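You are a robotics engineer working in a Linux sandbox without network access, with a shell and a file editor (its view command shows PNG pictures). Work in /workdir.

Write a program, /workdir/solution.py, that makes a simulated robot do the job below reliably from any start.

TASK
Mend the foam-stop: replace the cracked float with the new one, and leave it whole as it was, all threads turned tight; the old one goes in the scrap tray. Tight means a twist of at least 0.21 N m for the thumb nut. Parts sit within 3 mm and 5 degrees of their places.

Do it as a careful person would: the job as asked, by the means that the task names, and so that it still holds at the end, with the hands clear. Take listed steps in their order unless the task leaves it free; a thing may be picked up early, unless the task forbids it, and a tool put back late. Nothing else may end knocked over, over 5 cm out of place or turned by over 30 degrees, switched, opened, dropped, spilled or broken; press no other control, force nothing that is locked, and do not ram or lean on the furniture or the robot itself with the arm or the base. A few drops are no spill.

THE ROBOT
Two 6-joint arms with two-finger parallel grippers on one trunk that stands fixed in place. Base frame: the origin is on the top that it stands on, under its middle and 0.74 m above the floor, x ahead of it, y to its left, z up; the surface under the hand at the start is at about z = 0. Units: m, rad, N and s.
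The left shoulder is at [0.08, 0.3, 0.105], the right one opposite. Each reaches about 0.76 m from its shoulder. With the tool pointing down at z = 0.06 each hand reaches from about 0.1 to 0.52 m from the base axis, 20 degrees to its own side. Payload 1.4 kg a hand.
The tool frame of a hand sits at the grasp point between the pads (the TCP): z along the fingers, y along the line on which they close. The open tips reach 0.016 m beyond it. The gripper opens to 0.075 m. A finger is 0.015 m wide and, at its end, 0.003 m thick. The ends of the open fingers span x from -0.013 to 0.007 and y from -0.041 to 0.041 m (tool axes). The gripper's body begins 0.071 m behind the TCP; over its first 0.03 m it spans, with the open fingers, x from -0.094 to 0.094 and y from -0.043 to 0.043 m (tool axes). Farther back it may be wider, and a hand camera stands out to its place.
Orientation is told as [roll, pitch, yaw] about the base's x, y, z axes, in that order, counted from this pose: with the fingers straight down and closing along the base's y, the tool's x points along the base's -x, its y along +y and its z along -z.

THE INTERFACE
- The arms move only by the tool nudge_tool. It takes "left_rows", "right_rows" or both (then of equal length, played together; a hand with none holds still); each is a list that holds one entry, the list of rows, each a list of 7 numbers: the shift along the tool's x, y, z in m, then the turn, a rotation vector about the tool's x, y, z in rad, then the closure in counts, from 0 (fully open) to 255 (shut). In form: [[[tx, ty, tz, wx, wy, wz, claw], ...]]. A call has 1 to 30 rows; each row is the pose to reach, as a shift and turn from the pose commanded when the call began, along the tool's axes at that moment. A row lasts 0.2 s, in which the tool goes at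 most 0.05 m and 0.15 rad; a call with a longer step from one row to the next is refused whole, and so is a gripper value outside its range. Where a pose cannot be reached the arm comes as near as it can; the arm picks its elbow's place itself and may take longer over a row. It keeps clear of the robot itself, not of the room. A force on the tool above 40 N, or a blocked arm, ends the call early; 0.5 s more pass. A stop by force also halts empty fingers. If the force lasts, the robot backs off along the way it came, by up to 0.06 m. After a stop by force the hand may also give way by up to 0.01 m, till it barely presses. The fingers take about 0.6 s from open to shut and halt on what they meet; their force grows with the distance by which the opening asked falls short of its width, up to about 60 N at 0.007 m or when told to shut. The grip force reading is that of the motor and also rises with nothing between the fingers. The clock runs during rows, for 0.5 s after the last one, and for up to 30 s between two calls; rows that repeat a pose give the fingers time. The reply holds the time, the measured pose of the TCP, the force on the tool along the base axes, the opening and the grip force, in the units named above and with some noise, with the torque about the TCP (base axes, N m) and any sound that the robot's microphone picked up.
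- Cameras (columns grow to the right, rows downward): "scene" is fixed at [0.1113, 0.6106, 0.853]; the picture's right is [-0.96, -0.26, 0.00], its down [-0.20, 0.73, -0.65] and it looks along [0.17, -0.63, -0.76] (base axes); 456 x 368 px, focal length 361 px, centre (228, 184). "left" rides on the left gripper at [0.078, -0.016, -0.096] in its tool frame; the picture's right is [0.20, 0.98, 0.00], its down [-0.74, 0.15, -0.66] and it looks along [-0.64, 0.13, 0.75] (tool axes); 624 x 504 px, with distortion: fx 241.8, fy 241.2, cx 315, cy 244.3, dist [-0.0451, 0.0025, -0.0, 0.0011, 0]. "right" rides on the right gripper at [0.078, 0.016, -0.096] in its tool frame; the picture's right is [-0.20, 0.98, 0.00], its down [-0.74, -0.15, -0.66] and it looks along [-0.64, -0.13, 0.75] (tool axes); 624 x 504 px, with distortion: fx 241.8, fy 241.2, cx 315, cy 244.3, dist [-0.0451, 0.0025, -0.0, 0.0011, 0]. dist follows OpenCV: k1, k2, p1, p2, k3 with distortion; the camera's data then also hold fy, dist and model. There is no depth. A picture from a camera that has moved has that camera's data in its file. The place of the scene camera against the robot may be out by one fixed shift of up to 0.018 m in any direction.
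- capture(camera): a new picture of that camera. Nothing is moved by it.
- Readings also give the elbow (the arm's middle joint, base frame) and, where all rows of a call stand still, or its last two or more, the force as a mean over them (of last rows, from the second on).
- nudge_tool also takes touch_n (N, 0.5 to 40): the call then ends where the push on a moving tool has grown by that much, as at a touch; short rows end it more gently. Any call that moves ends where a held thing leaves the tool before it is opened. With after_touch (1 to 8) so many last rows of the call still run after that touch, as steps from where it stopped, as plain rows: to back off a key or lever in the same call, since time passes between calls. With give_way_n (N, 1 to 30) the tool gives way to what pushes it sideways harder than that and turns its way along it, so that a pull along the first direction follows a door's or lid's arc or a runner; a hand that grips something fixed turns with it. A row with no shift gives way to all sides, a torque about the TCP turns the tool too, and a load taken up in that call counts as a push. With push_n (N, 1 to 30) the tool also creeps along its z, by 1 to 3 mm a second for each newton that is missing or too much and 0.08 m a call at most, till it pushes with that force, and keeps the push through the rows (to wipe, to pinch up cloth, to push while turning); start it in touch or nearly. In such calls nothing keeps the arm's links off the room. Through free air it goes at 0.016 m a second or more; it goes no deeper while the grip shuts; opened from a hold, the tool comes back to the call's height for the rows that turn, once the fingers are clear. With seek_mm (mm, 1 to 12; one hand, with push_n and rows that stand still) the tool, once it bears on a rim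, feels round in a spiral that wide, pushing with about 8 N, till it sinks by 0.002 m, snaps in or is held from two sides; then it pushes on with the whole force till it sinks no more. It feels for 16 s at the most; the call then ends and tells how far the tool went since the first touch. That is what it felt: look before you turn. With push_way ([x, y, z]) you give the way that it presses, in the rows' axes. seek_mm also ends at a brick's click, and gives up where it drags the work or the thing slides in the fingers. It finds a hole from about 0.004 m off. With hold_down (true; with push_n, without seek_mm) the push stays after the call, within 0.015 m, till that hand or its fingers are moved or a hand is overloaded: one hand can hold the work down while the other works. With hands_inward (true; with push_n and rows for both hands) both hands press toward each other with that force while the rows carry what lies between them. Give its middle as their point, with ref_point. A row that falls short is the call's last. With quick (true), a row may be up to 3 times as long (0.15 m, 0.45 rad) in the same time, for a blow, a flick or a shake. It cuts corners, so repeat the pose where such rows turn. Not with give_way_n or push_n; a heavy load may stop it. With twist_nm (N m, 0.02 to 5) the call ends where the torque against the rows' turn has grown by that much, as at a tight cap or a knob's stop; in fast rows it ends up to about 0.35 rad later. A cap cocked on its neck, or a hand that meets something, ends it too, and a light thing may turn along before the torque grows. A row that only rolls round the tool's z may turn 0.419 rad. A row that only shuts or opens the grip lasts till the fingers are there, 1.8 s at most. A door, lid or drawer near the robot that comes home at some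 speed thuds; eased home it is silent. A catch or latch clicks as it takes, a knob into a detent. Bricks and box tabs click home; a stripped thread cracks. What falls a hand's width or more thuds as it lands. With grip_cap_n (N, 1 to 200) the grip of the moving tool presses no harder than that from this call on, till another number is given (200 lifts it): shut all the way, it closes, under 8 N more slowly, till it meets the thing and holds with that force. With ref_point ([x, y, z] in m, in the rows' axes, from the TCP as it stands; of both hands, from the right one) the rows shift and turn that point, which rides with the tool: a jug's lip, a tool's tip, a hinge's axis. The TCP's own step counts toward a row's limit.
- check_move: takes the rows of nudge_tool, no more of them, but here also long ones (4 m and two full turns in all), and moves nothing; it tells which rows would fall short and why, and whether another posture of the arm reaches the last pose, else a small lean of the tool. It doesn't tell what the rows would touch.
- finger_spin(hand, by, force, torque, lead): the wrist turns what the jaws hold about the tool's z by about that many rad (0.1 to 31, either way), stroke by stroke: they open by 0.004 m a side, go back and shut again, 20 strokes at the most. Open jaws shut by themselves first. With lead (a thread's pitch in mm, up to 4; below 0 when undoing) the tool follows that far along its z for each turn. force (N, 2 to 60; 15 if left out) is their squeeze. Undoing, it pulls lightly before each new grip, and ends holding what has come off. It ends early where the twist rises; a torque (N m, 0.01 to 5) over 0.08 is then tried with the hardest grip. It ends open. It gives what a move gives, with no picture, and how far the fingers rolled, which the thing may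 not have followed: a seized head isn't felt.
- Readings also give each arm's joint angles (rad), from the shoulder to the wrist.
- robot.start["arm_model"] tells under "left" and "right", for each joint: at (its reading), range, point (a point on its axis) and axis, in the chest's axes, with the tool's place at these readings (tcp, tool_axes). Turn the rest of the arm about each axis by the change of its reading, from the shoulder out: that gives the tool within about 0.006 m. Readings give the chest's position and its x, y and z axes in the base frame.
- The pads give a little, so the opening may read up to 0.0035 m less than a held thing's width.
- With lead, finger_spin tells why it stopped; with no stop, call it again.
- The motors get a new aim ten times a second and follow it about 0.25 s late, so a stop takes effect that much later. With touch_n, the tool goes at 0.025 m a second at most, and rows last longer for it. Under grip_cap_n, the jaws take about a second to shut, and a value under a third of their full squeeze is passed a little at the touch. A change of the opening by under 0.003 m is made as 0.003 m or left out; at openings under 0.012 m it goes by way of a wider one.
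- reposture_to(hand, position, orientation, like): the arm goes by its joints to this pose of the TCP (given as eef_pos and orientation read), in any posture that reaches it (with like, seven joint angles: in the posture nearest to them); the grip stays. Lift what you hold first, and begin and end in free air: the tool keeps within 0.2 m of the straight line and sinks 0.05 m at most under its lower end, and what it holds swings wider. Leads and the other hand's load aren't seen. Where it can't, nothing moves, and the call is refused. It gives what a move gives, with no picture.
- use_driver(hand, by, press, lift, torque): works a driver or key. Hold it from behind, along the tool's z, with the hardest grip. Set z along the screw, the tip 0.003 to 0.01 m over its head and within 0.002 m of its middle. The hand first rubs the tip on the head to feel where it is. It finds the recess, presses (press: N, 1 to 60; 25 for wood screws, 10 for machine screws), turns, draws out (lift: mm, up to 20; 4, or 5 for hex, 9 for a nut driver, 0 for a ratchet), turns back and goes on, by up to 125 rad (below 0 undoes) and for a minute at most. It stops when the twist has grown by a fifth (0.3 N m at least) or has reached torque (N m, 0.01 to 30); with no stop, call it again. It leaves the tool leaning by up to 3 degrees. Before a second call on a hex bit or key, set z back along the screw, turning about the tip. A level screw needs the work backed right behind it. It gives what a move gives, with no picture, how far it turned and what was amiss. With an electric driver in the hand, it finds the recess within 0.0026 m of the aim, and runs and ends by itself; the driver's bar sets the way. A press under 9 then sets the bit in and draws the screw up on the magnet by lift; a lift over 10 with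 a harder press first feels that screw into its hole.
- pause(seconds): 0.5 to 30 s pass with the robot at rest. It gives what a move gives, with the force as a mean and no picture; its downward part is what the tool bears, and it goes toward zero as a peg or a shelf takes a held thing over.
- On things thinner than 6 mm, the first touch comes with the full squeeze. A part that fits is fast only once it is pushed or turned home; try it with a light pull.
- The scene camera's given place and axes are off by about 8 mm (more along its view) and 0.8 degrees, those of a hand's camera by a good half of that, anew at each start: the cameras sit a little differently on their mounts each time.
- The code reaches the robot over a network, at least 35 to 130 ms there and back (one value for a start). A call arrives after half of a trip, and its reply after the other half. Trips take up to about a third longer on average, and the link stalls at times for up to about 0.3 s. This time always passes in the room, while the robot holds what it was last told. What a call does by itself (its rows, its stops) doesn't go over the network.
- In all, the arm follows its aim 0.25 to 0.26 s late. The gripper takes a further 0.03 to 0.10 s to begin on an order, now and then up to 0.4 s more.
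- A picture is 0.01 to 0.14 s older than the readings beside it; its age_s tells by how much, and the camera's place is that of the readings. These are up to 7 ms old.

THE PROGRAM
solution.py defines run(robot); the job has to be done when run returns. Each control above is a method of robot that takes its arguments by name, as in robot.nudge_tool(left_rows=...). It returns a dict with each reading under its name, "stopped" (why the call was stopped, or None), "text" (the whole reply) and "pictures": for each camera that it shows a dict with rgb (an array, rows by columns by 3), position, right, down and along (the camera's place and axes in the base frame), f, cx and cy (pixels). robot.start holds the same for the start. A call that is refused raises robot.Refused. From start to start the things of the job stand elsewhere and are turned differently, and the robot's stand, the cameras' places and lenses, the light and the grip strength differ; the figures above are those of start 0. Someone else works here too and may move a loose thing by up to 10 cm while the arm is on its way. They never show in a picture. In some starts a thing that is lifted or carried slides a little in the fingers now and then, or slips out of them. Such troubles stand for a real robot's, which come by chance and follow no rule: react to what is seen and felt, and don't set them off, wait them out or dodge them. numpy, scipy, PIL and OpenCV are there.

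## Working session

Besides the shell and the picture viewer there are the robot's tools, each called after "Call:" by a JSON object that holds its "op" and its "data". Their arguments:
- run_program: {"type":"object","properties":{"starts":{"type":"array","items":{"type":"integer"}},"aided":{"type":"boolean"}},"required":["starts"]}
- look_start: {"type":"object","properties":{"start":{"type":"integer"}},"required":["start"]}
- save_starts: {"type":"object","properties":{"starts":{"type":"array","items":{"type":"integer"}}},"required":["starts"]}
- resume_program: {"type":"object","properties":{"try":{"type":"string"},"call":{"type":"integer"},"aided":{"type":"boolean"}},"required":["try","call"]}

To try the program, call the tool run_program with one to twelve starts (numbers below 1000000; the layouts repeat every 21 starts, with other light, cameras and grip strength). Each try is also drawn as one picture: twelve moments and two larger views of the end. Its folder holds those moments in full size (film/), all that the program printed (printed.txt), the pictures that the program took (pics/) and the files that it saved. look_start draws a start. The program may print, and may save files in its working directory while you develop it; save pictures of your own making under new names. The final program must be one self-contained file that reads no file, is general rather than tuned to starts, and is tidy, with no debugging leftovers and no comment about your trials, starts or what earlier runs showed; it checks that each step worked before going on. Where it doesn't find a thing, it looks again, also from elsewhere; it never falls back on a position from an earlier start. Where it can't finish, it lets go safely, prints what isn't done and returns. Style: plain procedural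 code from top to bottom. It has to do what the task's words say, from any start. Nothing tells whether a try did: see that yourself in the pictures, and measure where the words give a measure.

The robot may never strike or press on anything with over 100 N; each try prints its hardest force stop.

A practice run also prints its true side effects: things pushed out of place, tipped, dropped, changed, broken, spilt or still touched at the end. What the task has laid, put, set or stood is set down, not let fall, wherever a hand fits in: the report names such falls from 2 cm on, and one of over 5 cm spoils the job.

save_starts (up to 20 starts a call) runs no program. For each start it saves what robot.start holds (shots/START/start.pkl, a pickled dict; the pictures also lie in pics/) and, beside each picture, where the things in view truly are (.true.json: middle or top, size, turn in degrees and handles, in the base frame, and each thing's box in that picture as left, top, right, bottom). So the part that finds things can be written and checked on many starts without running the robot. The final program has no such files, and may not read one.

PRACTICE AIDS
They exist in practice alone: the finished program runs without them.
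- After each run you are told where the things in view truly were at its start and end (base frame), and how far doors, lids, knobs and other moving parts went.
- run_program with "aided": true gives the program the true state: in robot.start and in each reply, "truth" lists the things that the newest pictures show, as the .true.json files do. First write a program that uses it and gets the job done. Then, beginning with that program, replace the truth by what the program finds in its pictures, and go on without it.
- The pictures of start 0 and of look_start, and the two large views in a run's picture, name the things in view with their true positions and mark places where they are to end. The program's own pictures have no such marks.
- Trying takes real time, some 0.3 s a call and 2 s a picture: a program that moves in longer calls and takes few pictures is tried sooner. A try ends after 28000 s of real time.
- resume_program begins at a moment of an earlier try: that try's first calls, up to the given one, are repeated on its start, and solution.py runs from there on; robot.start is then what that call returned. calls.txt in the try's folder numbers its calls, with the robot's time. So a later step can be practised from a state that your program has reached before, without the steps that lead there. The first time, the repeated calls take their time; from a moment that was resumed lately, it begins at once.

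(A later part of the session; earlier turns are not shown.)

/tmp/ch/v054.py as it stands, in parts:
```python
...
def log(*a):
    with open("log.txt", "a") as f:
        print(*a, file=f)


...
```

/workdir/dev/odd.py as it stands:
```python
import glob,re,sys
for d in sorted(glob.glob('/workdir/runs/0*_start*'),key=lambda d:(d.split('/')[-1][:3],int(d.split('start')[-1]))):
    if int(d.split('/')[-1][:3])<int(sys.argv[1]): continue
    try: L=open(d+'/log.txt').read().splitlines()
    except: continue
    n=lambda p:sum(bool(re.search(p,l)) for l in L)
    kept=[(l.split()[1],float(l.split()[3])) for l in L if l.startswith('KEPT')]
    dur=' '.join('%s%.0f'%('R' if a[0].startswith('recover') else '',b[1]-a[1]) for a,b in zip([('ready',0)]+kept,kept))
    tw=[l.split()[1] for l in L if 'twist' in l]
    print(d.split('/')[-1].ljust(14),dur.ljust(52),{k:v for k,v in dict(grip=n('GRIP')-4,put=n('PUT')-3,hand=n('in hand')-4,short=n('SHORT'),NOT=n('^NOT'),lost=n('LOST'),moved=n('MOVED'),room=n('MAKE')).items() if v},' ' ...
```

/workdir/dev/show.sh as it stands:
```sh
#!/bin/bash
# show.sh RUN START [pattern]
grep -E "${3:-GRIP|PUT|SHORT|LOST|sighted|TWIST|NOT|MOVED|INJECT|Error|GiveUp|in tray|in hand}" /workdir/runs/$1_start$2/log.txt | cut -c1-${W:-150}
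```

```bash
cd /workdir/runs; cut -c1-220 010_start0/log.txt | head -70; sed -n '/^def run/,/^def /p' 010_start0/solution.py | head -60
```

```text
t=469 back right [ 296.15 -153.07  165.29] tilt 0.8 y_z -0.3 open 0.044 grip 0.1 F [-0.1, -0.5, -0.5] M [-0.01, -0.02, 0.01] None
t=471 shut right [ 295.96 -153.08  164.79] tilt 0.9 y_z -0.4 open 0.0311 grip 34.5 F [1.5, 0.3, -1.3] M [0.02, 0.06, -0.04] None
cmd 0.020 q 0.003 M [0.08, 0.11, 0.08] F [0.1, -0.9, 0.4] [-86.0] 0.0311 None [] ["right joints allow a turn about the tool's z of"]
cmd 0.040 q 0.012 M [0.13, 0.29, 0.07] F [0.5, -1.1, -0.2] [-86.0] 0.0311 None [] ["right joints allow a turn about the tool's z of"]
cmd 0.060 q 0.026 M [0.09, 0.27, 0.12] F [0.8, -0.8, -1.2] [-87.0] 0.0311 None [] ["right joints allow a turn about the tool's z of"]
cmd 0.080 q 0.040 M [0.15, 0.32, 0.05] F [0.5, -1.0, -0.7] [-88.0] 0.0311 None [] ["right joints allow a turn about the tool's z of"]
cmd 0.100 q 0.061 M [0.15, 0.3, 0.12] F [1.3, -1.3, 0.2] [-89.0] 0.0311 None [] ["right joints allow a turn about the tool's z of"]
cmd 0.120 q 0.077 M [0.16, 0.43, 0.09] F [1.9, -0.7, -0.3] [-90.0] 0.0311 None [] ["right joints allow a turn about the tool's z of"]
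cmd 0.140 q 0.096 M [0.11, 0.38, 0.08] F [1.4, -0.7, 0.4] [-92.0] 0.0311 None [] ["right joints allow a turn about the tool's z of"]
cmd 0.160 q 0.110 M [0.07, 0.27, 0.09] F [0.7, -1.4, -0.3] [-93.0] 0.0311 None [] ["right joints allow a turn about the tool's z of"]
cmd 0.180 q 0.131 M [0.18, 0.28, 0.12] F [2.1, -2.0, 0.9] [-94.0] 0.0311 None [] ["right joints allow a turn about the tool's z of"]
cmd 0.200 q 0.148 M [0.02, 0.11, 0.11] F [0.5, -0.7, 0.0] [-95.0] 0.0311 None [] ["right joints allow a turn about the tool's z of"]
cmd 0.220 q 0.164 M [0.21, 0.28, 0.12] F [1.3, -0.7, 1.7] [-96.0] 0.0311 None [] ["right joints allow a turn about the tool's z of"]
cmd 0.240 q 0.181 M [-0.05, -0.06, 0.17] F [0.1, -0.7, -0.5] [-97.0] 0.0311 None [] ["right joints allow a turn about the tool's z of"]
cmd 0.260 q 0.195 M [0.24, 0.32, 0.13] F [1.2, -0.9, 0.0] [-98.0] 0.0311 None [] ["right joints allow a turn about the tool's z of"]
cmd 0.280 q 0.213 M [0.01, 0.05, 0.09] F [1.3, -0.7, 0.3] [-99.0] 0.0311 None [] ["right joints allow a turn about the tool's z of"]
cmd 0.300 q 0.232 M [0.18, 0.27, 0.11] F [1.7, -2.1, 0.4] [-100.0] 0.0311 None [] ["right joints allow a turn about the tool's z of"]
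cmd 0.320 q 0.248 M [0.23, 0.36, 0.14] F [1.6, -1.1, -0.1] [-101.0] 0.0311 None [] ["right joints allow a turn about the tool's z of"]
cmd 0.340 q 0.262 M [0.21, 0.28, 0.1] F [1.1, -1.6, 0.0] [-102.0] 0.0311 None [] ["right joints allow a turn about the tool's z of"]
cmd 0.360 q 0.279 M [0.17, 0.31, 0.2] F [1.9, -1.2, 0.0] [-103.0] 0.0311 None [] ["right joints allow a turn about the tool's z of"]
cmd 0.380 q 0.293 M [0.18, 0.23, 0.18] F [0.9, -1.2, 0.2] [-104.0] 0.0311 None [] ["right joints allow a turn about the tool's z of"]
cmd 0.400 q 0.316 M [0.16, 0.12, 0.14] F [1.0, -2.5, -0.1] [-105.0] 0.0311 None [] ["right joints allow a turn about the tool's z of"]
cmd 0.420 q 0.330 M [-0.11, -0.08, 0.21] F [0.1, -0.3, -0.7] [-106.0] 0.0311 None [] ["right joints allow a turn about the tool's z of"]
cmd 0.440 q 0.351 M [0.1, 0.08, 0.12] F [0.7, -1.3, -0.4] [-108.0] 0.0311 None [] ["right joints allow a turn about the tool's z of"]
cmd 0.460 q 0.373 M [-0.01, -0.01, 0.1] F [0.2, -1.1, -0.6] [-109.0] 0.0311 None [] ["right joints allow a turn about the tool's z of"]
cmd 0.480 q 0.389 M [0.05, 0.04, 0.13] F [0.8, -1.4, 0.4] [-110.0] 0.0311 None [] ["right joints allow a turn about the tool's z of"]
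cmd 0.500 q 0.406 M [0.3, 0.24, 0.1] F [1.4, -1.8, -0.8] [-111.0] 0.0311 None [] ["right joints allow a turn about the tool's z of"]
cmd 0.520 q 0.415 M [0.08, 0.08, 0.17] F [0.1, -0.8, -0.4] [-112.0] 0.0311 None [] ["right joints allow a turn about the tool's z of"]
cmd 0.540 q 0.431 M [-0.01, 0.02, 0.19] F [0.8, -0.8, 0.1] [-113.0] 0.0311 None [] ["right joints allow a turn about the tool's z of"]
cmd 0.560 q 0.454 M [0.12, 0.06, 0.15] F [-0.4, -2.2, 1.5] [-114.0] 0.0311 None [] ["right joints allow a turn about the tool's z of"]
cmd 0.580 q 0.461 M [-0.1, -0.03, 0.28] F [0.0, -0.8, 0.1] [-115.0] 0.0311 None [] ["right joints allow a turn about the tool's z of"]
cmd 0.600 q 0.494 M [0.1, 0.07, 0.13] F [0.0, -1.2, 0.6] [-117.0] 0.0311 None [] ["right joints allow a turn about the tool's z of"]
LOOSEN
cmd 0.580 q 0.492 M [0.02, -0.01, 0.09] F [0.2, -1.0, 0.2] [-117.0] 0.0311 None [] ["right joints allow a turn about the tool's z of"]
cmd 0.560 q 0.490 M [-0.01, 0.0, -0.03] F [1.1, -0.2, 0.3] [-117.0] 0.0311 None [] ["right joints allow a turn about the tool's z of"]
cmd 0.540 q 0.488 M [-0.08, -0.07, -0.07] F [-0.1, -0.3, 0.2] [-117.0] 0.0311 None [] ["right joints allow a turn about the tool's z of"]
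cmd 0.520 q 0.485 M [-0.01, -0.06, -0.16] F [0.1, 0.1, 0.2] [-116.0] 0.0311 None [] ["right joints allow a turn about the tool's z of"]
cmd 0.500 q 0.475 M [0.04, -0.04, -0.18] F [-1.3, 0.2, -0.1] [-116.0] 0.0311 None [] ["right joints allow a turn about the tool's z of"]
cmd 0.480 q 0.459 M [-0.06, -0.08, -0.25] F [-0.2, 1.1, -0.4] [-115.0] 0.0311 None [] ["right joints allow a turn about the tool's z of"]
cmd 0.460 q 0.441 M [-0.08, -0.09, -0.19] F [-2.0, 0.4, 0.0] [-114.0] 0.0311 None [] ["right joints allow a turn about the tool's z of"]
cmd 0.440 q 0.422 M [-0.1, 0.02, -0.21] F [-0.4, 0.8, -0.6] [-113.0] 0.0311 None [] ["right joints allow a turn about the tool's z of"]
cmd 0.420 q 0.403 M [-0.16, -0.22, -0.19] F [-0.9, 0.2, -0.6] [-111.0] 0.0311 None [] ["right joints allow a turn about the tool's z of"]
cmd 0.400 q 0.382 M [-0.02, -0.11, -0.16] F [-0.3, 0.5, -0.1] [-110.0] 0.0311 None [] ["right joints allow a turn about the tool's z of"]
cmd 0.380 q 0.363 M [-0.09, -0.11, -0.15] F [-0.8, 0.3, -0.1] [-109.0] 0.0311 None [] ["right joints allow a turn about the tool's z of"]
cmd 0.360 q 0.347 M [-0.06, -0.16, -0.15] F [-1.2, 0.3, -0.7] [-108.0] 0.0311 None [] ["right joints allow a turn about the tool's z of"]
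cmd 0.340 q 0.328 M [-0.1, -0.19, -0.14] F [-0.9, 1.2, 0.9] [-106.0] 0.0311 None [] ["right joints allow a turn about the tool's z of"]
cmd 0.320 q 0.309 M [-0.08, -0.2, -0.1] F [-1.6, 0.2, -0.4] [-105.0] 0.0311 None [] ["right joints allow a turn about the tool's z of"]
cmd 0.300 q 0.291 M [-0.12, -0.17, -0.11] F [-1.4, 0.1, -0.6] [-104.0] 0.0311 None [] ["right joints allow a turn about the tool's z of"]
cmd 0.280 q 0.272 M [-0.09, -0.22, -0.12] F [-1.1, 0.9, -0.1] [-103.0] 0.0311 None [] ["right joints allow a turn about the tool's z of"]
cmd 0.260 q 0.253 M [-0.1, -0.18, -0.08] F [-0.1, 0.1, -0.5] [-101.0] 0.0311 None [] ["right joints allow a turn about the tool's z of"]
cmd 0.240 q 0.230 M [0.1, 0.12, -0.14] F [-0.3, 0.5, 0.3] [-100.0] 0.0311 None [] ["right joints allow a turn about the tool's z of"]
cmd 0.220 q 0.216 M [-0.08, -0.14, -0.09] F [0.0, 0.1, -0.2] [-99.0] 0.0311 None [] ["right joints allow a turn about the tool's z of"]
cmd 0.200 q 0.204 M [-0.11, -0.2, -0.1] F [-1.0, 0.6, 0.1] [-98.0] 0.0311 None [] ["right joints allow a turn about the tool's z of"]
cmd 0.180 q 0.176 M [0.04, 0.08, -0.12] F [0.2, -0.3, 0.1] [-96.0] 0.0311 None [] ["right joints allow a turn about the tool's z of"]
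cmd 0.160 q 0.166 M [-0.04, -0.17, -0.11] F [-1.1, 1.6, 0.3] [-96.0] 0.0311 None [] ["right joints allow a turn about the tool's z of"]
TIGHTEN
cmd 0.190 q 0.166 M [0.03, 0.06, -0.02] F [-0.3, 0.2, 0.2] [-96.0] 0.0308 None [] ["right joints allow a turn about the tool's z of"]
cmd 0.220 q 0.169 M [0.1, 0.11, 0.05] F [0.7, -0.1, -1.1] [-96.0] 0.0308 None [] ["right joints allow a turn about the tool's z of"]
cmd 0.250 q 0.188 M [0.28, 0.36, 0.11] F [1.2, -1.3, -0.6] [-97.0] 0.0308 None [] ["right joints allow a turn about the tool's z of"]
cmd 0.280 q 0.211 M [0.24, 0.36, 0.11] F [2.1, -1.6, 0.2] [-99.0] 0.0308 None [] ["right joints allow a turn about the tool's z of"]
cmd 0.310 q 0.234 M [0.3, 0.37, 0.12] F [1.9, -1.2, 0.6] [-100.0] 0.0308 None [] ["right joints allow a turn about the tool's z of"]
cmd 0.340 q 0.263 M [0.21, 0.29, 0.11] F [1.7, -0.7, -1.4] [-102.0] 0.0308 None [] ["right joints allow a turn about the tool's z of"]
cmd 0.370 q 0.283 M [0.3, 0.34, 0.13] F [1.4, -1.7, 0.5] [-103.0] 0.0308 None [] ["right joints allow a turn about the tool's z of"]
cmd 0.400 q 0.309 M [0.37, 0.38, 0.15] F [1.6, -2.4, -0.4] [-105.0] 0.0308 None [] ["right joints allow a turn about the tool's z of"]
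cmd 0.430 q 0.331 M [0.36, 0.35, 0.2] F [0.8, -2.1, -0.3] [-106.0] 0.0308 None [] ["right joints allow a turn about the tool's z of"]
cmd 0.460 q 0.352 M [0.22, 0.25, 0.19] F [1.7, -2.4, 0.7] [-108.0] 0.0308 None [] ["right joints allow a turn about the tool's z of"]
cmd 0.490 q 0.380 M [0.29, 0.23, 0.24] F [1.4, -2.2, -0.7] [-110.0] 0.0308 None [] ["right joints allow a turn about the tool's z of"]
cmd 0.520 q 0.403 M [0.17, 0.17, 0.27] F [0.2, -0.9, -0.8] [-111.0] 0.0308 None [] ["right joints allow a turn about the tool's z of"]
cmd 0.550 q 0.429 M [0.29, 0.12, 0.22] F [1.1, -2.4, 0.7] [-113.0] 0.0308 None [] ["right joints allow a turn about the tool's z of"]
cmd 0.580 q 0.454 M [0.39, 0.24, 0.32] F [1.2, -2.5, 0.5] [-114.0] 0.0308 None [] ["right joints allow a turn about the tool's z of"]
def run(robot):
    job=restore(robot,'/workdir/runs/009_start0/snug.pkl'); h='right'
    look(job,h)
    def yaw(): return [t['yaw'] for t in job.reply['truth'] if t['name']=='thumb nut']
    set_claw(job,h,claw_for(.044)); c=job.claw[h]
    send(job,h,[[0,0,0,0,0,-.4*k,c] for k in range(1,7)]); state(job,h,'back')
    set_claw(job,h,255,grip_cap_n=40); state(job,h,'shut'); a=joints(job,h)[5]; cmd=0
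    def turn(d):
        send(job,h,[[0,0,0,0,0,d,255]]*4)
        r=job.reply; log('cmd %.3f q %.3f'%(cmd+d,joints(job,h)[5]-a),'M',r['right_moment'],'F',r['right_force'],yaw(),r['right_opening'],r['stopped'],[l for l in r['text'].split('\\n') if 'sound' in l or 'heard' in l or 'crack' in l],[k for k in r if not k.startswith(('left_','right_','chest')) and k not in('t','text','stopped','pictures','truth')])
        return d
    for i in range(30):
        cmd+=turn(.02)
        if job.reply['right_moment'][2]>.32: break
    log('LOOSEN')
    for i in range(22): cmd+=turn(-.02)
    log('TIGHTEN')
    set_claw(job,h,255,grip_cap_n=200)
    for i in range(45): cmd+=turn(.03)
    extra(job)


import pickle
np.set_printoptions(precision=2, suppress=True, linewidth=200)
DBG = {"n": 0}


def log(*a):
```

```bash
cd /workdir/runs; python3 - <<'EOF'
import glob,re
out=[]
for f in sorted(glob.glob('05[0-9]_start*/log.txt')):
    L=open(f).read()
    if 'KEPT fasten' not in L: continue
    L=L[L.rindex('KEPT fasten'):]
    y=[(float(m[1]),float(m[0])) for m in re.findall(r'TRUE thumb nut \[[^,]+, [^,]+, ([^\]]+)\] yaw (\S+)',L)]
    t=re.findall(r'TWIST (\S+) turns (\S+)',L)
    on=[a for a,z in y if z>0.17]
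    if on and t and y[-1][1]<0.16: out.append(((on[-1]-y[-1][0])%360,float(t[-1][0]),float(t[-1][1]),f[:12]))
for o in sorted(out): print('%.0f %.2f %.2f %s'%o,end=' | ')
EOF
```

```text
36 0.40 6.12 050_start80/ | 37 0.37 6.13 054_start97/ | 39 0.37 6.13 054_start104 | 39 0.40 6.04 054_start106 | 39 0.43 6.12 054_start105 | 40 0.36 6.12 050_start82/ | 40 0.37 6.04 053_start85/ | 40 0.37 6.38 054_start102 | 40 0.38 6.03 050_start74/ | 40 0.40 6.12 055_start111 | 40 0.45 6.12 053_start84/ | 40 0.50 6.11 050_start50/ | 41 0.37 6.12 053_start87/ | 41 0.37 6.11 055_start117 | 41 0.37 6.13 050_start83/ | 41 0.37 6.03 050_start76/ | 41 0.39 6.02 054_start88/ | 41 0.42 6.15 055_start116 | 41 0.45 6.16 054_start98/ | 41 0.46 6.12 053_start90/ | 42 0.37 6.12 050_start79/ | 42 0.38 5.84 053_start89/ | 42 0.39 6.12 054_start101 | 42 0.41 6.12 054_start100 | 42 0.41 6.02 055_start112 | 42 0.43 6.02 054_start99/ | 43 0.35 6.02 055_start109 | 43 0.36 6.11 050_start75/ | 43 0.38 6.12 053_start93/ | 43 0.38 6.03 053_start86/ | 43 0.40 6.12 050_start77/ | 43 0.41 6.13 053_start91/ | 43 0.44 6.11 055_start113 | 43 0.49 6.14 053_start95/ | 44 0.37 6.11 054_start96/ | 44 0.38 6.12 050_start78/ | 44 0.43 6.11 055_start110 | 44 0.46 6.01 054_start103 | 45 0.37 6.11 053_start94/ | 45 0.38 6.13 055_start114 | 45 0.39 6.14 055_start107 | 45 0.40 6.11 053_start92/ | 45 0.49 6.37 050_start81/ | 46 0.42 6.12 055_start115 | 46 0.51 5.94 055_start108 | 47 0.34 6.11 050_start73/ | 51 0.41 6.02 055_start118 | 
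```

Call:
{"op": "run_program", "data": {"starts": [119,120,121,122,123,124,125,126,127,128,129,130], "aided": true}}

```text
start 119: the program ran to its end; ended at 493 s after 303 calls; force stops 0; side effects: none; picture: runs/056_start119/film.png
truly, at the start (base frame, m): new float middle [0.35, -0.215, 0.02], turned -96.0 degrees; clear chamber middle [0.295, -0.102, 0.087], turned -90.0 degrees; chamber cover middle [0.295, -0.102, 0.136], turned -90.0 degrees; thumb nut middle [0.295, -0.102, 0.158], turned -90.0 degrees; cracked float middle [0.295, -0.102, 0.07], turned -90.0 degrees; scrap tray top [0.36, 0.342, 0.004], turned -60.0 degrees; scrap tray middle [0.36, 0.342, 0.015], turned -60.0 degrees; cup of pale blue paint middle [0.155, 0.178, 0.045], turned -78.0 degrees; leaflet middle [0.612, -0.028, 0.133], turned -90.0 degrees
truly, at the end (base frame, m): new float middle [0.296, -0.102, 0.07], turned -68.0 degrees; clear chamber middle [0.296, -0.102, 0.087], turned -90.0 degrees; chamber cover middle [0.295, -0.102, 0.136], turned -156.0 degrees; thumb nut middle [0.295, -0.102, 0.158], turned -78.0 degrees; cracked float middle [0.366, 0.344, 0.024], turned -33.0 degrees; scrap tray top [0.36, 0.342, 0.004], turned -60.0 degrees; scrap tray middle [0.36, 0.342, 0.015], turned -60.0 degrees; cup of pale blue paint middle [0.155, 0.178, 0.045], turned -78.0 degrees
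The thumb nut has left the fingers.
The thumb nut took 6.1 turns and a twist of 0.38 N m.
The new float is in, the thumb nut is tight and the old float is in the scrap tray.

start 120: the program ran to its end; ended at 483 s after 301 calls; force stops 0; side effects: none; picture: runs/056_start120/film.png
truly, at the start (base frame, m): new float middle [0.331, -0.439, 0.02], turned 148.0 degrees; clear chamber middle [0.295, -0.152, 0.087], turned -90.0 degrees; chamber cover middle [0.295, -0.152, 0.136], turned -90.0 degrees; thumb nut middle [0.295, -0.152, 0.158], turned -90.0 degrees; cracked float middle [0.295, -0.152, 0.07], turned -90.0 degrees; scrap tray top [0.461, 0.326, 0.004], turned -86.0 degrees; scrap tray middle [0.461, 0.326, 0.015], turned -86.0 degrees; leaflet middle [0.544, -0.193, 0.133], turned -77.0 degrees; cup of pale blue paint middle [0.155, 0.128, 0.045], turned -78.0 degrees
truly, at the end (base frame, m): new float middle [0.295, -0.152, 0.07], turned -154.0 degrees; clear chamber middle [0.295, -0.152, 0.087], turned -58.0 degrees; chamber cover middle [0.294, -0.152, 0.136], turned -49.0 degrees; thumb nut middle [0.295, -0.152, 0.158], turned -80.0 degrees; cracked float middle [0.464, 0.327, 0.024], turned -24.0 degrees; scrap tray top [0.461, 0.326, 0.004], turned -86.0 degrees; scrap tray middle [0.461, 0.326, 0.015], turned -86.0 degrees; cup of pale blue paint middle [0.155, 0.128, 0.045], turned -78.0 degrees; leaflet middle [0.544, -0.193, 0.133], turned -77.0 degrees
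The thumb nut took 6.1 turns and a twist of 0.44 N m.
The new float is in, the thumb nut is tight and the old float is in the scrap tray.

start 121: the program ran to its end; ended at 533 s after 319 calls; force stops 0; side effects: none; picture: runs/056_start121/film.png
truly, at the start (base frame, m): new float middle [0.189, -0.253, 0.02], turned -115.0 degrees; clear chamber middle [0.245, -0.152, 0.087], turned -90.0 degrees; chamber cover middle [0.245, -0.152, 0.136], turned -90.0 degrees; thumb nut middle [0.245, -0.152, 0.158], turned -90.0 degrees; cracked float middle [0.245, -0.152, 0.07], turned -90.0 degrees; scrap tray top [0.423, 0.302, 0.004], turned -96.0 degrees; scrap tray middle [0.423, 0.302, 0.015], turned -96.0 degrees; leaflet middle [0.426, -0.248, 0.133], turned -93.0 degrees; cup of pale blue paint middle [0.105, 0.128, 0.045], turned -78.0 degrees
truly, at the end (base frame, m): new float middle [0.245, -0.153, 0.07], turned -66.0 degrees; clear chamber middle [0.245, -0.152, 0.087], turned -14.0 degrees; chamber cover middle [0.245, -0.151, 0.136], turned 1.0 degrees; thumb nut middle [0.245, -0.152, 0.158], turned -77.0 degrees; cracked float middle [0.426, 0.303, 0.024], turned -22.0 degrees; scrap tray top [0.423, 0.302, 0.004], turned -96.0 degrees; scrap tray middle [0.423, 0.302, 0.015], turned -96.0 degrees; leaflet middle [0.426, -0.248, 0.133], turned -93.0 degrees; cup of pale blue paint middle [0.105, 0.128, 0.045], turned -78.0 degrees
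The chamber has left the fingers.
The thumb nut took 6.1 turns and a twist of 0.45 N m.
The new float is in, the thumb nut is tight and the old float is in the scrap tray.

start 122: the program ran to its end; ended at 541 s after 346 calls; force stops 0; side effects: none; picture: runs/056_start122/film.png
truly, at the start (base frame, m): new float middle [0.15, -0.16, 0.02], turned 55.0 degrees; clear chamber middle [0.245, -0.152, 0.087], turned -90.0 degrees; chamber cover middle [0.245, -0.152, 0.136], turned -90.0 degrees; thumb nut middle [0.245, -0.152, 0.158], turned -90.0 degrees; cracked float middle [0.245, -0.152, 0.07], turned -90.0 degrees; scrap tray top [0.394, 0.315, 0.004], turned -52.0 degrees; scrap tray middle [0.394, 0.315, 0.015], turned -52.0 degrees; leaflet middle [0.448, -0.109, 0.133], turned -89.0 degrees; cup of pale blue paint middle [0.105, 0.128, 0.045], turned -78.0 degrees
truly, at the end (base frame, m): new float middle [0.245, -0.152, 0.07], turned 57.0 degrees; clear chamber middle [0.245, -0.152, 0.087], turned -75.0 degrees; chamber cover middle [0.245, -0.152, 0.136], turned 27.0 degrees; thumb nut middle [0.245, -0.152, 0.158], turned -76.0 degrees; cracked float middle [0.392, 0.318, 0.024], turned -14.0 degrees; scrap tray top [0.394, 0.315, 0.004], turned -52.0 degrees; scrap tray middle [0.394, 0.315, 0.015], turned -52.0 degrees; cup of pale blue paint middle [0.105, 0.128, 0.045], turned -78.0 degrees; leaflet middle [0.448, -0.109, 0.133], turned -89.0 degrees
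The new float has left the fingers.
The thumb nut took 5.8 turns and a twist of 0.37 N m.
The new float is in, the thumb nut is tight and the old float is in the scrap tray.

start 123: the program ran to its end; ended at 515 s after 339 calls; force stops 0; side effects: none; picture: runs/056_start123/film.png
truly, at the start (base frame, m): new float middle [0.283, -0.309, 0.02], turned 85.0 degrees; clear chamber middle [0.245, -0.152, 0.087], turned -90.0 degrees; chamber cover middle [0.245, -0.152, 0.136], turned -90.0 degrees; thumb nut middle [0.245, -0.152, 0.158], turned -90.0 degrees; cracked float middle [0.245, -0.152, 0.07], turned -90.0 degrees; scrap tray top [0.326, 0.231, 0.004], turned -70.0 degrees; scrap tray middle [0.326, 0.231, 0.015], turned -70.0 degrees; leaflet middle [0.542, -0.001, 0.133], turned -92.0 degrees; cup of pale blue paint middle [0.105, 0.128, 0.045], turned -78.0 degrees
truly, at the end (base frame, m): new float middle [0.245, -0.152, 0.07], turned 126.0 degrees; clear chamber middle [0.245, -0.152, 0.087], turned -78.0 degrees; chamber cover middle [0.245, -0.152, 0.136], turned 65.0 degrees; thumb nut middle [0.245, -0.152, 0.158], turned -96.0 degrees; cracked float middle [0.327, 0.232, 0.024], turned -37.0 degrees; scrap tray top [0.326, 0.231, 0.004], turned -70.0 degrees; scrap tray middle [0.326, 0.231, 0.015], turned -70.0 degrees; cup of pale blue paint middle [0.105, 0.128, 0.045], turned -78.0 degrees; leaflet middle [0.542, -0.001, 0.133], turned -92.0 degrees
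The thumb nut took 5.8 turns and a twist of 0.38 N m.
The new float is in, the thumb nut is tight and the old float is in the scrap tray.

start 124: the program ran to its end; ended at 482 s after 299 calls; force stops 0; side effects: none; picture: runs/056_start124/film.png
truly, at the start (base frame, m): new float middle [0.379, -0.423, 0.02], turned 113.0 degrees; clear chamber middle [0.295, -0.152, 0.087], turned -90.0 degrees; chamber cover middle [0.295, -0.152, 0.136], turned -90.0 degrees; thumb nut middle [0.295, -0.152, 0.158], turned -90.0 degrees; cracked float middle [0.295, -0.152, 0.07], turned -90.0 degrees; scrap tray top [0.489, 0.312, 0.004], turned -51.0 degrees; scrap tray middle [0.489, 0.312, 0.015], turned -51.0 degrees; cup of pale blue paint middle [0.155, 0.128, 0.045], turned -78.0 degrees; leaflet middle [0.539, -0.023, 0.133], turned -79.0 degrees
truly, at the end (base frame, m): new float middle [0.295, -0.152, 0.07], turned 166.0 degrees; clear chamber middle [0.295, -0.152, 0.087], turned -85.0 degrees; chamber cover middle [0.295, -0.153, 0.136], turned -33.0 degrees; thumb nut middle [0.295, -0.152, 0.158], turned -78.0 degrees; cracked float middle [0.488, 0.313, 0.024], turned -25.0 degrees; scrap tray top [0.489, 0.312, 0.004], turned -51.0 degrees; scrap tray middle [0.489, 0.312, 0.015], turned -51.0 degrees; cup of pale blue paint middle [0.155, 0.128, 0.045], turned -78.0 degrees; leaflet middle [0.539, -0.023, 0.133], turned -79.0 degrees
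The thumb nut took 6.1 turns and a twist of 0.37 N m.
The new float is in, the thumb nut is tight and the old float is in the scrap tray.

start 125: the program ran to its end; ended at 678 s after 430 calls; force stops 0; side effects: none; picture: runs/056_start125/film.png
truly, at the start (base frame, m): new float middle [0.354, -0.321, 0.02], turned -164.0 degrees; clear chamber middle [0.295, -0.152, 0.087], turned -90.0 degrees; chamber cover middle [0.295, -0.152, 0.136], turned -90.0 degrees; thumb nut middle [0.295, -0.152, 0.158], turned -90.0 degrees; cracked float middle [0.295, -0.152, 0.07], turned -90.0 degrees; scrap tray top [0.459, 0.33, 0.004], turned -79.0 degrees; scrap tray middle [0.459, 0.33, 0.015], turned -79.0 degrees; leaflet middle [0.54, -0.049, 0.133], turned -90.0 degrees; cup of pale blue paint middle [0.155, 0.128, 0.045], turned -78.0 degrees
truly, at the end (base frame, m): new float middle [0.295, -0.153, 0.07], turned -98.0 degrees; clear chamber middle [0.295, -0.151, 0.087], turned -90.0 degrees; chamber cover middle [0.295, -0.151, 0.136], turned -121.0 degrees; thumb nut middle [0.295, -0.152, 0.158], turned -174.0 degrees; cracked float middle [0.46, 0.332, 0.024], turned -56.0 degrees; scrap tray top [0.459, 0.33, 0.004], turned -79.0 degrees; scrap tray middle [0.459, 0.33, 0.015], turned -79.0 degrees; cup of pale blue paint middle [0.155, 0.128, 0.045], turned -78.0 degrees; leaflet middle [0.54, -0.049, 0.133], turned -90.0 degrees
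The cover has left the fingers.
The old float has left the fingers.
The thumb nut has left the fingers.
The thumb nut has left the fingers.
The thumb nut has left the fingers.
The thumb nut took 6.1 turns and a twist of 0.37 N m.
The new float is in, the thumb nut is tight and the old float is in the scrap tray.

start 126: the program ran to its end; ended at 469 s after 287 calls; force stops 0; side effects: none; picture: runs/056_start126/film.png
truly, at the start (base frame, m): new float middle [0.405, -0.279, 0.02], turned 111.0 degrees; clear chamber middle [0.295, -0.152, 0.087], turned -90.0 degrees; chamber cover middle [0.295, -0.152, 0.136], turned -90.0 degrees; thumb nut middle [0.295, -0.152, 0.158], turned -90.0 degrees; cracked float middle [0.295, -0.152, 0.07], turned -90.0 degrees; scrap tray top [0.457, 0.327, 0.004], turned -115.0 degrees; scrap tray middle [0.457, 0.327, 0.015], turned -115.0 degrees; cup of pale blue paint middle [0.155, 0.128, 0.045], turned -78.0 degrees; leaflet middle [0.575, -0.016, 0.133], turned -103.0 degrees
truly, at the end (base frame, m): new float middle [0.295, -0.153, 0.07], turned 155.0 degrees; clear chamber middle [0.295, -0.153, 0.087], turned -91.0 degrees; chamber cover middle [0.295, -0.152, 0.136], turned -90.0 degrees; thumb nut middle [0.295, -0.152, 0.158], turned -70.0 degrees; cracked float middle [0.457, 0.33, 0.024], turned -23.0 degrees; scrap tray top [0.457, 0.327, 0.004], turned -115.0 degrees; scrap tray middle [0.457, 0.327, 0.015], turned -115.0 degrees; cup of pale blue paint middle [0.155, 0.128, 0.045], turned -78.0 degrees; leaflet middle [0.575, -0.016, 0.133], turned -103.0 degrees
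The thumb nut took 6.0 turns and a twist of 0.37 N m.
The new float is in, the thumb nut is tight and the old float is in the scrap tray.

start 127: the program ran to its end; ended at 477 s after 296 calls; force stops 0; side effects: none; picture: runs/056_start127/film.png
truly, at the start (base frame, m): new float middle [0.24, -0.324, 0.02], turned 42.0 degrees; clear chamber middle [0.295, -0.102, 0.087], turned -90.0 degrees; chamber cover middle [0.295, -0.102, 0.136], turned -90.0 degrees; thumb nut middle [0.295, -0.102, 0.158], turned -90.0 degrees; cracked float middle [0.295, -0.102, 0.07], turned -90.0 degrees; scrap tray top [0.379, 0.266, 0.004], turned -105.0 degrees; scrap tray middle [0.379, 0.266, 0.015], turned -105.0 degrees; leaflet middle [0.533, -0.103, 0.133], turned -88.0 degrees; cup of pale blue paint middle [0.155, 0.178, 0.045], turned -78.0 degrees
truly, at the end (base frame, m): new float middle [0.294, -0.102, 0.07], turned 121.0 degrees; clear chamber middle [0.296, -0.102, 0.087], turned -89.0 degrees; chamber cover middle [0.295, -0.102, 0.136], turned -77.0 degrees; thumb nut middle [0.295, -0.102, 0.158], turned -75.0 degrees; cracked float middle [0.38, 0.267, 0.024], turned -38.0 degrees; scrap tray top [0.379, 0.266, 0.004], turned -105.0 degrees; scrap tray middle [0.379, 0.266, 0.015], turned -105.0 degrees; cup of pale blue paint middle [0.155, 0.178, 0.045], turned -78.0 degrees; leaflet middle [0.533, -0.103, 0.133], turned -88.0 degrees
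The thumb nut took 6.0 turns and a twist of 0.51 N m.
The new float is in, the thumb nut is tight and the old float is in the scrap tray.

start 128: the program ran to its end; ended at 477 s after 298 calls; force stops 0; side effects: none; picture: runs/056_start128/film.png
truly, at the start (base frame, m): new float middle [0.363, -0.302, 0.02], turned 174.0 degrees; clear chamber middle [0.295, -0.152, 0.087], turned -90.0 degrees; chamber cover middle [0.295, -0.152, 0.136], turned -90.0 degrees; thumb nut middle [0.295, -0.152, 0.158], turned -90.0 degrees; cracked float middle [0.295, -0.152, 0.07], turned -90.0 degrees; scrap tray top [0.365, 0.315, 0.004], turned -61.0 degrees; scrap tray middle [0.365, 0.315, 0.015], turned -61.0 degrees; leaflet middle [0.534, -0.163, 0.133], turned -83.0 degrees; cup of pale blue paint middle [0.155, 0.128, 0.045], turned -78.0 degrees
truly, at the end (base frame, m): cracked float middle [0.37, 0.316, 0.024], turned -24.0 degrees; scrap tray top [0.365, 0.315, 0.004], turned -61.0 degrees; scrap tray middle [0.365, 0.315, 0.015], turned -61.0 degrees; cup of pale blue paint middle [0.155, 0.128, 0.045], turned -78.0 degrees; leaflet middle [0.534, -0.163, 0.133], turned -83.0 degrees
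The thumb nut took 6.0 turns and a twist of 0.50 N m.
The new float is in, the thumb nut is tight and the old float is in the scrap tray.

start 129: the program ran to its end; ended at 540 s after 352 calls; force stops 0; side effects: none; picture: runs/056_start129/film.png
truly, at the start (base frame, m): new float middle [0.208, -0.21, 0.02], turned 101.0 degrees; clear chamber middle [0.295, -0.152, 0.087], turned -90.0 degrees; chamber cover middle [0.295, -0.152, 0.136], turned -90.0 degrees; thumb nut middle [0.295, -0.152, 0.158], turned -90.0 degrees; cracked float middle [0.295, -0.152, 0.07], turned -90.0 degrees; scrap tray top [0.437, 0.336, 0.004], turned -76.0 degrees; scrap tray middle [0.437, 0.336, 0.015], turned -76.0 degrees; leaflet middle [0.546, -0.156, 0.133], turned -78.0 degrees; cup of pale blue paint middle [0.155, 0.128, 0.045], turned -78.0 degrees
truly, at the end (base frame, m): new float middle [0.294, -0.152, 0.07], turned 132.0 degrees; clear chamber middle [0.295, -0.152, 0.087], turned -92.0 degrees; chamber cover middle [0.295, -0.152, 0.136], turned -98.0 degrees; thumb nut middle [0.295, -0.152, 0.158], turned -81.0 degrees; cracked float middle [0.443, 0.34, 0.024], turned -131.0 degrees; scrap tray top [0.437, 0.336, 0.004], turned -76.0 degrees; scrap tray middle [0.437, 0.336, 0.015], turned -76.0 degrees; cup of pale blue paint middle [0.155, 0.128, 0.045], turned -78.0 degrees; leaflet middle [0.546, -0.156, 0.133], turned -78.0 degrees
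The old float has left the fingers.
The chamber has left the fingers.
The cover has left the fingers.
The thumb nut took 6.1 turns and a twist of 0.42 N m.
The new float is in, the thumb nut is tight and the old float is in the scrap tray.

start 130: the program ran to its end; ended at 495 s after 295 calls; force stops 0; side effects: none; picture: runs/056_start130/film.png
truly, at the start (base frame, m): new float middle [0.3, -0.364, 0.02], turned 73.0 degrees; clear chamber middle [0.295, -0.152, 0.087], turned -90.0 degrees; chamber cover middle [0.295, -0.152, 0.136], turned -90.0 degrees; thumb nut middle [0.295, -0.152, 0.158], turned -90.0 degrees; cracked float middle [0.295, -0.152, 0.07], turned -90.0 degrees; scrap tray top [0.354, 0.353, 0.004], turned -92.0 degrees; scrap tray middle [0.354, 0.353, 0.015], turned -92.0 degrees; leaflet middle [0.489, -0.011, 0.133], turned -84.0 degrees; cup of pale blue paint middle [0.155, 0.128, 0.045], turned -78.0 degrees
truly, at the end (base frame, m): new float middle [0.294, -0.153, 0.07], turned 120.0 degrees; clear chamber middle [0.296, -0.152, 0.087], turned -89.0 degrees; chamber cover middle [0.295, -0.151, 0.136], turned -86.0 degrees; thumb nut middle [0.295, -0.152, 0.158], turned -77.0 degrees; cracked float middle [0.357, 0.354, 0.024], turned -17.0 degrees; scrap tray top [0.354, 0.353, 0.004], turned -92.0 degrees; scrap tray middle [0.354, 0.353, 0.015], turned -92.0 degrees; cup of pale blue paint middle [0.155, 0.128, 0.045], turned -78.0 degrees; leaflet middle [0.489, -0.011, 0.133], turned -84.0 degrees
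The thumb nut took 6.0 turns and a twist of 0.39 N m.
The new float is in, the thumb nut is tight and the old float is in the scrap tray.
```

```bash
cd /workdir/dev; python3 odd.py 056; W=170 ./show.sh 056 128 'seated|TRUE' | tail -12;  W=200 ./show.sh 056 123; W=200 ./show.sh 056 125
```

```text
056_start119   44 107 R10 0 22 28 39 32 28 35                       {'grip': 2, 'lost': 1} 0.03 0.11 0.08 0.11 0.14 0.15 0.28 0.23 0.38
056_start120   39 115 25 28 40 33 27 25                             {} -0.02 -0.01 0.13 0.10 0.09 0.17 0.17 0.18 0.29 0.31 0.44
056_start121   42 117 30 33 40 32 17 R7 33 31                       {'grip': 2, 'lost': 1} 0.01 0.07 0.09 0.14 0.20 0.23 0.29 0.35 0.45
056_start122   43 117 26 26 38 16 R11 28 26 28                      {'grip': 1, 'lost': 1} 0.02 -0.00 0.01 0.03 0.04 0.02 0.00 -0.04 0.08 0.00 -0.02 0.03 0.02 -0.00 -0.00 0.02 0.02 0.05 0.05 0.16 0.20 0.18 0.24 0.37
056_start123   40 116 24 26 34 30 26 27                             {} -0.03 -0.04 -0.06 0.00 0.00 -0.03 -0.01 -0.01 -0.05 -0.04 0.04 -0.01 0.00 0.02 -0.01 -0.04 -0.03 -0.06 -0.02 -0.03 0.02 -0.01 0.03 -0.01 -0.00 -0.02 -0.02 -0.03 0.01 0.02 0.02 -0.03 0.02 0.04 0.01 0.06 0.09 0.18 0.25 0.20 0.27 0.25 0.38
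056_start124   41 117 24 28 38 32 27 26                             {} 0.06 0.07 0.04 0.07 0.13 0.13 0.18 0.22 0.30 0.31 0.19 0.37
056_start125   40 117 18 R8 0 25 25 R10 29 31 27 23 14 R9 52 R8 67 R9 {'grip': 8, 'put': 6, 'lost': 5} 0.15 0.09 0.08 0.19 0.31 0.31 0.37
056_start126   41 112 24 28 38 32 27 26                             {} 0.01 0.01 0.01 0.08 0.09 0.16 0.22 0.25 0.29 0.37
056_start127   41 114 25 28 36 32 28 27                             {} 0.02 0.05 0.04 0.11 0.07 0.11 0.14 0.19 0.28 0.31 0.51
056_start128   41 114 26 27 38 31 28 27                             {} 0.11 0.12 0.16 0.15 0.21 0.26 0.35 0.33 0.50
056_start129   41 114 24 25 26 R10 31 32 13 R7 26 12 R8 25          {'grip': 3, 'lost': 3} 0.04 0.09 0.15 0.14 0.23 0.24 0.28 0.31 0.42
056_start130   42 118 26 28 40 33 27 30                             {} 0.05 0.07 0.10 0.10 0.13 0.22 0.19 0.26 0.39
     seated chamber [0.3  0.14 2.  ]
     TRUE clear chamber [0.296, -0.152, 0.087] yaw -91.0 tilt 0
     TRUE chamber cover [0.262, -0.427, 0.012] yaw -156.0 tilt 0
     TRUE chamber cover [0.294, -0.153, 0.199] yaw -90.0 tilt 1
  fit 46 seated cover [(0.85, 85)]
     seated cover [ 0.19  0.29 -0.15]
     TRUE chamber cover [0.295, -0.152, 0.137] yaw -90.0 tilt 0
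     TRUE thumb nut [0.193, -0.497, 0.01] yaw -167.0 tilt 0
     TRUE thumb nut [0.295, -0.152, 0.199] yaw -77.0 tilt 1
  fit 51 seated thumb nut [(0.98, 51)]
     seated thumb nut [ 0.23 -0.39 -0.73]
     TRUE thumb nut [0.295, -0.152, 0.158] yaw -122.0 tilt 0
  sighted new float [ 282.4  -309.36    0.  ] [0. 0.] 0.32
  sighted new float [ 282.45 -308.64    0.  ] [0. 0.] 0.31
t=142 PUT thumb nut [ 187.99 -496.99    0.  ] z [-0.01 -0.02 -1.  ]
  sighted thumb nut [ 188.28 -496.62    0.  ] [0. 0.] 0.16
t=169 PUT cover [ 263.52 -417.4     0.  ] z [ 0.23 -0.13 -0.97]
  sighted cover [ 263.06 -417.4     0.  ] [0. 0.] 0.16
t=196 PUT chamber [ 368.12 -365.39    0.  ] z [ 0.42 -0.09 -0.9 ]
  sighted chamber [ 368.71 -366.35    0.  ] [0. 0.] 0.20
  in tray 1269 1346.4307108926587
t=242 GRIP right new float cost 0.1 z [ 0.5  -0.02 -0.87] at [ 279.95 -308.54   35.33] after None
  sighted new float [ 279.9  -307.01    0.  ] [0. 0.] 0.16
     in hand [ 0.53  0.27  1.93 -0.06 -0.21  0.  ] 0.75 64
t=270 GRIP right chamber cost 0.1 z [ 0.41 -0.09 -0.91] at [ 366.64 -365.91   79.53] after None
  sighted chamber [ 368.66 -365.82    0.  ] [0. 0.] 0.21
     in hand [ 1.35 -0.13 -0.86 -0.02 -0.37 -0.  ] 0.85 50
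t=297 GRIP right cover cost 0.1 z [ 0.22 -0.13 -0.97] at [ 261.94 -416.75   21.33] after None
  sighted cover [ 262.4  -416.19    0.  ] [0. 0.] 0.16
     in hand [ 0.22 -0.03  1.45 -0.05  0.11 -0.  ] 0.62 68
t=324 GRIP right thumb nut cost 0.2 z [ 0.09 -0.13 -0.99] at [ 187.86 -495.97   20.44] after None
  sighted thumb nut [ 186.91 -495.65    0.  ] [0. 0.] 0.17
     in hand [-0.1   0.07  1.41 -0.08  0.14  0.  ] 0.8 39
TWIST 0.3750813646591164 turns 5.801384708584619
  sighted new float [ 352.35 -321.44    0.  ] [0. 0.] 0.34
  sighted new float [ 351.17 -323.27    0.  ] [0. 0.] 0.32
t=142 PUT thumb nut [ 187.89 -496.99    0.  ] z [ 0.    0.01 -1.  ]
  sighted thumb nut [ 184.37 -496.55    0.  ] [0. 0.] 0.17
t=170 PUT cover [ 263.42 -417.4     0.  ] z [ 0.23 -0.13 -0.97]
t=174 LOST cover right [ 315.07 -263.51  110.62] tilt 15.0 y_z 0.0 open 0.0142 grip 0.1 F [0.5, -0.4, 0.0] M [0.01, 0.02, 0.01] stopped in row 10 (right hand): the held thing left the tool; the comman
  sighted cover [ 294.69 -263.88    0.  ] [0. 0.] 0.31
  sighted cover [ 294.88 -263.63    0.  ] [0. 0.] 0.32
t=196 PUT chamber [ 287.11 -415.67    0.  ] z [ 0.37 -0.2  -0.91]
  sighted chamber [ 285.86 -414.39    0.  ] [0. 0.] 0.20
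t=231 LOST old float left [389.08 264.75 167.33] tilt 45.4 y_z 0.2 open 0.0122 grip 0.1 F [-0.8, -0.1, 0.1] M [0.0, -0.05, 0.03] stopped in row 28 (left hand): the held thing left the tool; the comman
  in tray 0 1155.7200091199484
  sighted old float [400.73 237.76   0.  ] [0. 0.] 0.33
  sighted old float [402.23 238.79   0.  ] [0. 0.] 0.32
  in tray 0 1148.1913218674017
  sighted old float [401.81 237.58   0.  ] [0. 0.] 0.32
  sighted old float [402.04 238.11   0.  ] [0. 0.] 0.32
t=246 GRIP left old float cost 7.6 z [ 0.11  0.13 -0.98] at [401.47 237.45  33.92] after None
  sighted old float [404.46 236.72   0.  ] [0. 0.] 0.18
  in tray 1010 1144.0987855875865
t=272 GRIP right new float cost 0.9 z [ 0.41 -0.28 -0.87] at [ 349.12 -321.85   35.33] after None
  sighted new float [ 349.8  -319.39    0.  ] [0. 0.] 0.17
     in hand [-0.36  0.49  0.44  0.02 -0.24  0.  ] 0.71 60
t=301 GRIP right chamber cost 0.1 z [ 0.38 -0.19 -0.91] at [ 283.98 -413.44   79.53] after None
  sighted chamber [ 286.16 -414.49    0.  ] [0. 0.] 0.21
     in hand [ 0.96  0.13 -3.31  0.03 -0.62 -0.  ] 0.9 54
t=328 GRIP right cover cost 1.4 z [ 0.2   0.16 -0.97] at [ 293.87 -264.44   21.33] after None
  sighted cover [ 293.81 -261.38    0.  ] [0. 0.] 0.17
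     in hand [ 0.56  0.2  -0.35 -0.14  0.14  0.  ] 0.67 70
t=351 GRIP right thumb nut cost 0.2 z [ 0.08 -0.13 -0.99] at [ 183.96 -495.89   20.44] after None
  sighted thumb nut [ 183.86 -494.36    0.  ] [0. 0.] 0.17
t=365 LOST thumb nut right [ 228.76 -464.62   57.96] tilt 8.8 y_z -0.0 open 0.0201 grip 0.1 F [0.1, -0.1, 0.1] M [-0.01, -0.03, 0.03] stopped in row 6 (right hand): the held thing left the tool; the c
  sighted thumb nut [ 157.65 -518.42    0.  ] [0. 0.] 0.33
  sighted thumb nut [ 156.49 -521.28    0.  ] [-97.17 180.  ] 0.32
t=374 GRIP right thumb nut cost 3.7 z [ 0.11 -0.73 -0.67] at [ 155.16 -512.46   19.03] after -1.5707963267948966
  sighted thumb nut [ 159.47 -520.56    0.  ] [-53.88 180.  ] 0.15
t=385 PUT thumb nut [ 198.78 -513.76    0.  ] z [-0.56 -0.37 -0.75]
  sighted thumb nut [ 200.08 -511.7     0.  ] [-144.92   90.  ] 0.18
t=398 GRIP right thumb nut cost 4.0 z [ 0.53  0.37 -0.77] at [ 192.37 -517.12   23.36] after 0.0
  sighted thumb nut [ 198.25 -506.87    0.  ] [-145.77   90.  ] 0.19
t=422 PUT thumb nut [ 198.78 -513.76    0.  ] z [ 0.41 -0.64 -0.65]
t=427 LOST thumb nut right [ 193.23 -507.39   59.06] tilt 43.0 y_z 6.2 open 0.0109 grip 0.1 F [0.4, 0.5, 1.4] M [0.04, 0.01, -0.04] stopped in row 19 (right hand): the held thing left the tool; the co
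  sighted thumb nut [ 208.04 -451.78    0.  ] [-61.67 180.  ] 0.30
  sighted thumb nut [ 209.2  -452.41    0.  ] [-67.54 180.  ] 0.31
t=435 GRIP right thumb nut cost 3.7 z [ 0.36 -0.65 -0.67] at [ 204.82 -444.64   19.03] after -1.5707963267948966
  sighted thumb nut [ 210.98 -449.97    0.  ] [-44.61 180.  ] 0.15
t=446 PUT thumb nut [ 198.78 -513.76    0.  ] z [-0.56 -0.37 -0.74]
  sighted thumb nut [ 197.99 -514.45    0.  ] [-146.52   90.  ] 0.19
t=458 GRIP right thumb nut cost 7.0 z [ 0.14  0.1  -0.98] at [ 194.77 -516.58   20.62] after -1.5707963267948966
  sighted thumb nut [ 198.03 -513.23    0.  ] [-144.49   90.  ] 0.17
t=474 PUT thumb nut [ 198.78 -513.76    0.  ] z [ 0.15  0.09 -0.98]
  sighted thumb nut [ 191.59 -504.55    0.  ] [-146.23   90.  ] 0.16
t=480 GRIP right thumb nut cost 4.0 z [ 0.53  0.36 -0.77] at [ 183.75 -509.79   23.36] after 0.0
  sighted thumb nut [ 189.27 -502.1     0.  ] [-147.3   90. ] 0.19
t=499 PUT thumb nut [ 198.78 -513.76    0.  ] z [ 0.42 -0.64 -0.65]
t=502 LOST thumb nut right [ 182.83 -507.37   62.54] tilt 28.5 y_z 9.7 open 0.0 grip 16.5 F [0.4, 0.6, 0.0] M [-0.02, 0.0, 0.02] stopped in row 6 (right hand): the held thing left the tool; the comman
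  sighted thumb nut [ 188.62 -512.15    0.  ] [-147.27   90.  ] 0.33
  sighted thumb nut [ 188.12 -512.33    0.  ] [-147.25   90.  ] 0.32
t=511 GRIP right thumb nut cost 4.0 z [ 0.54  0.35 -0.77] at [ 180.19 -517.43   23.36] after 0.0
  sighted thumb nut [ 188.6  -503.91    0.  ] [-148.79   90.  ] 0.19
t=522 PUT thumb nut [ 198.78 -513.76    0.  ] z [ 0.42 -0.64 -0.65]
  sighted thumb nut [ 200.4  -518.18    0.  ] [0. 0.] 0.15
t=533 GRIP right thumb nut cost 0.2 z [ 0.08 -0.13 -0.99] at [ 199.98 -517.52   20.44] after None
  sighted thumb nut [ 200.12 -518.19    0.  ] [0. 0.] 0.17
     in hand [-1.62  0.43  2.21 -0.15  0.16 -0.  ] 0.64 32
TWIST 0.36985009972955707 turns 6.131695915305104
```

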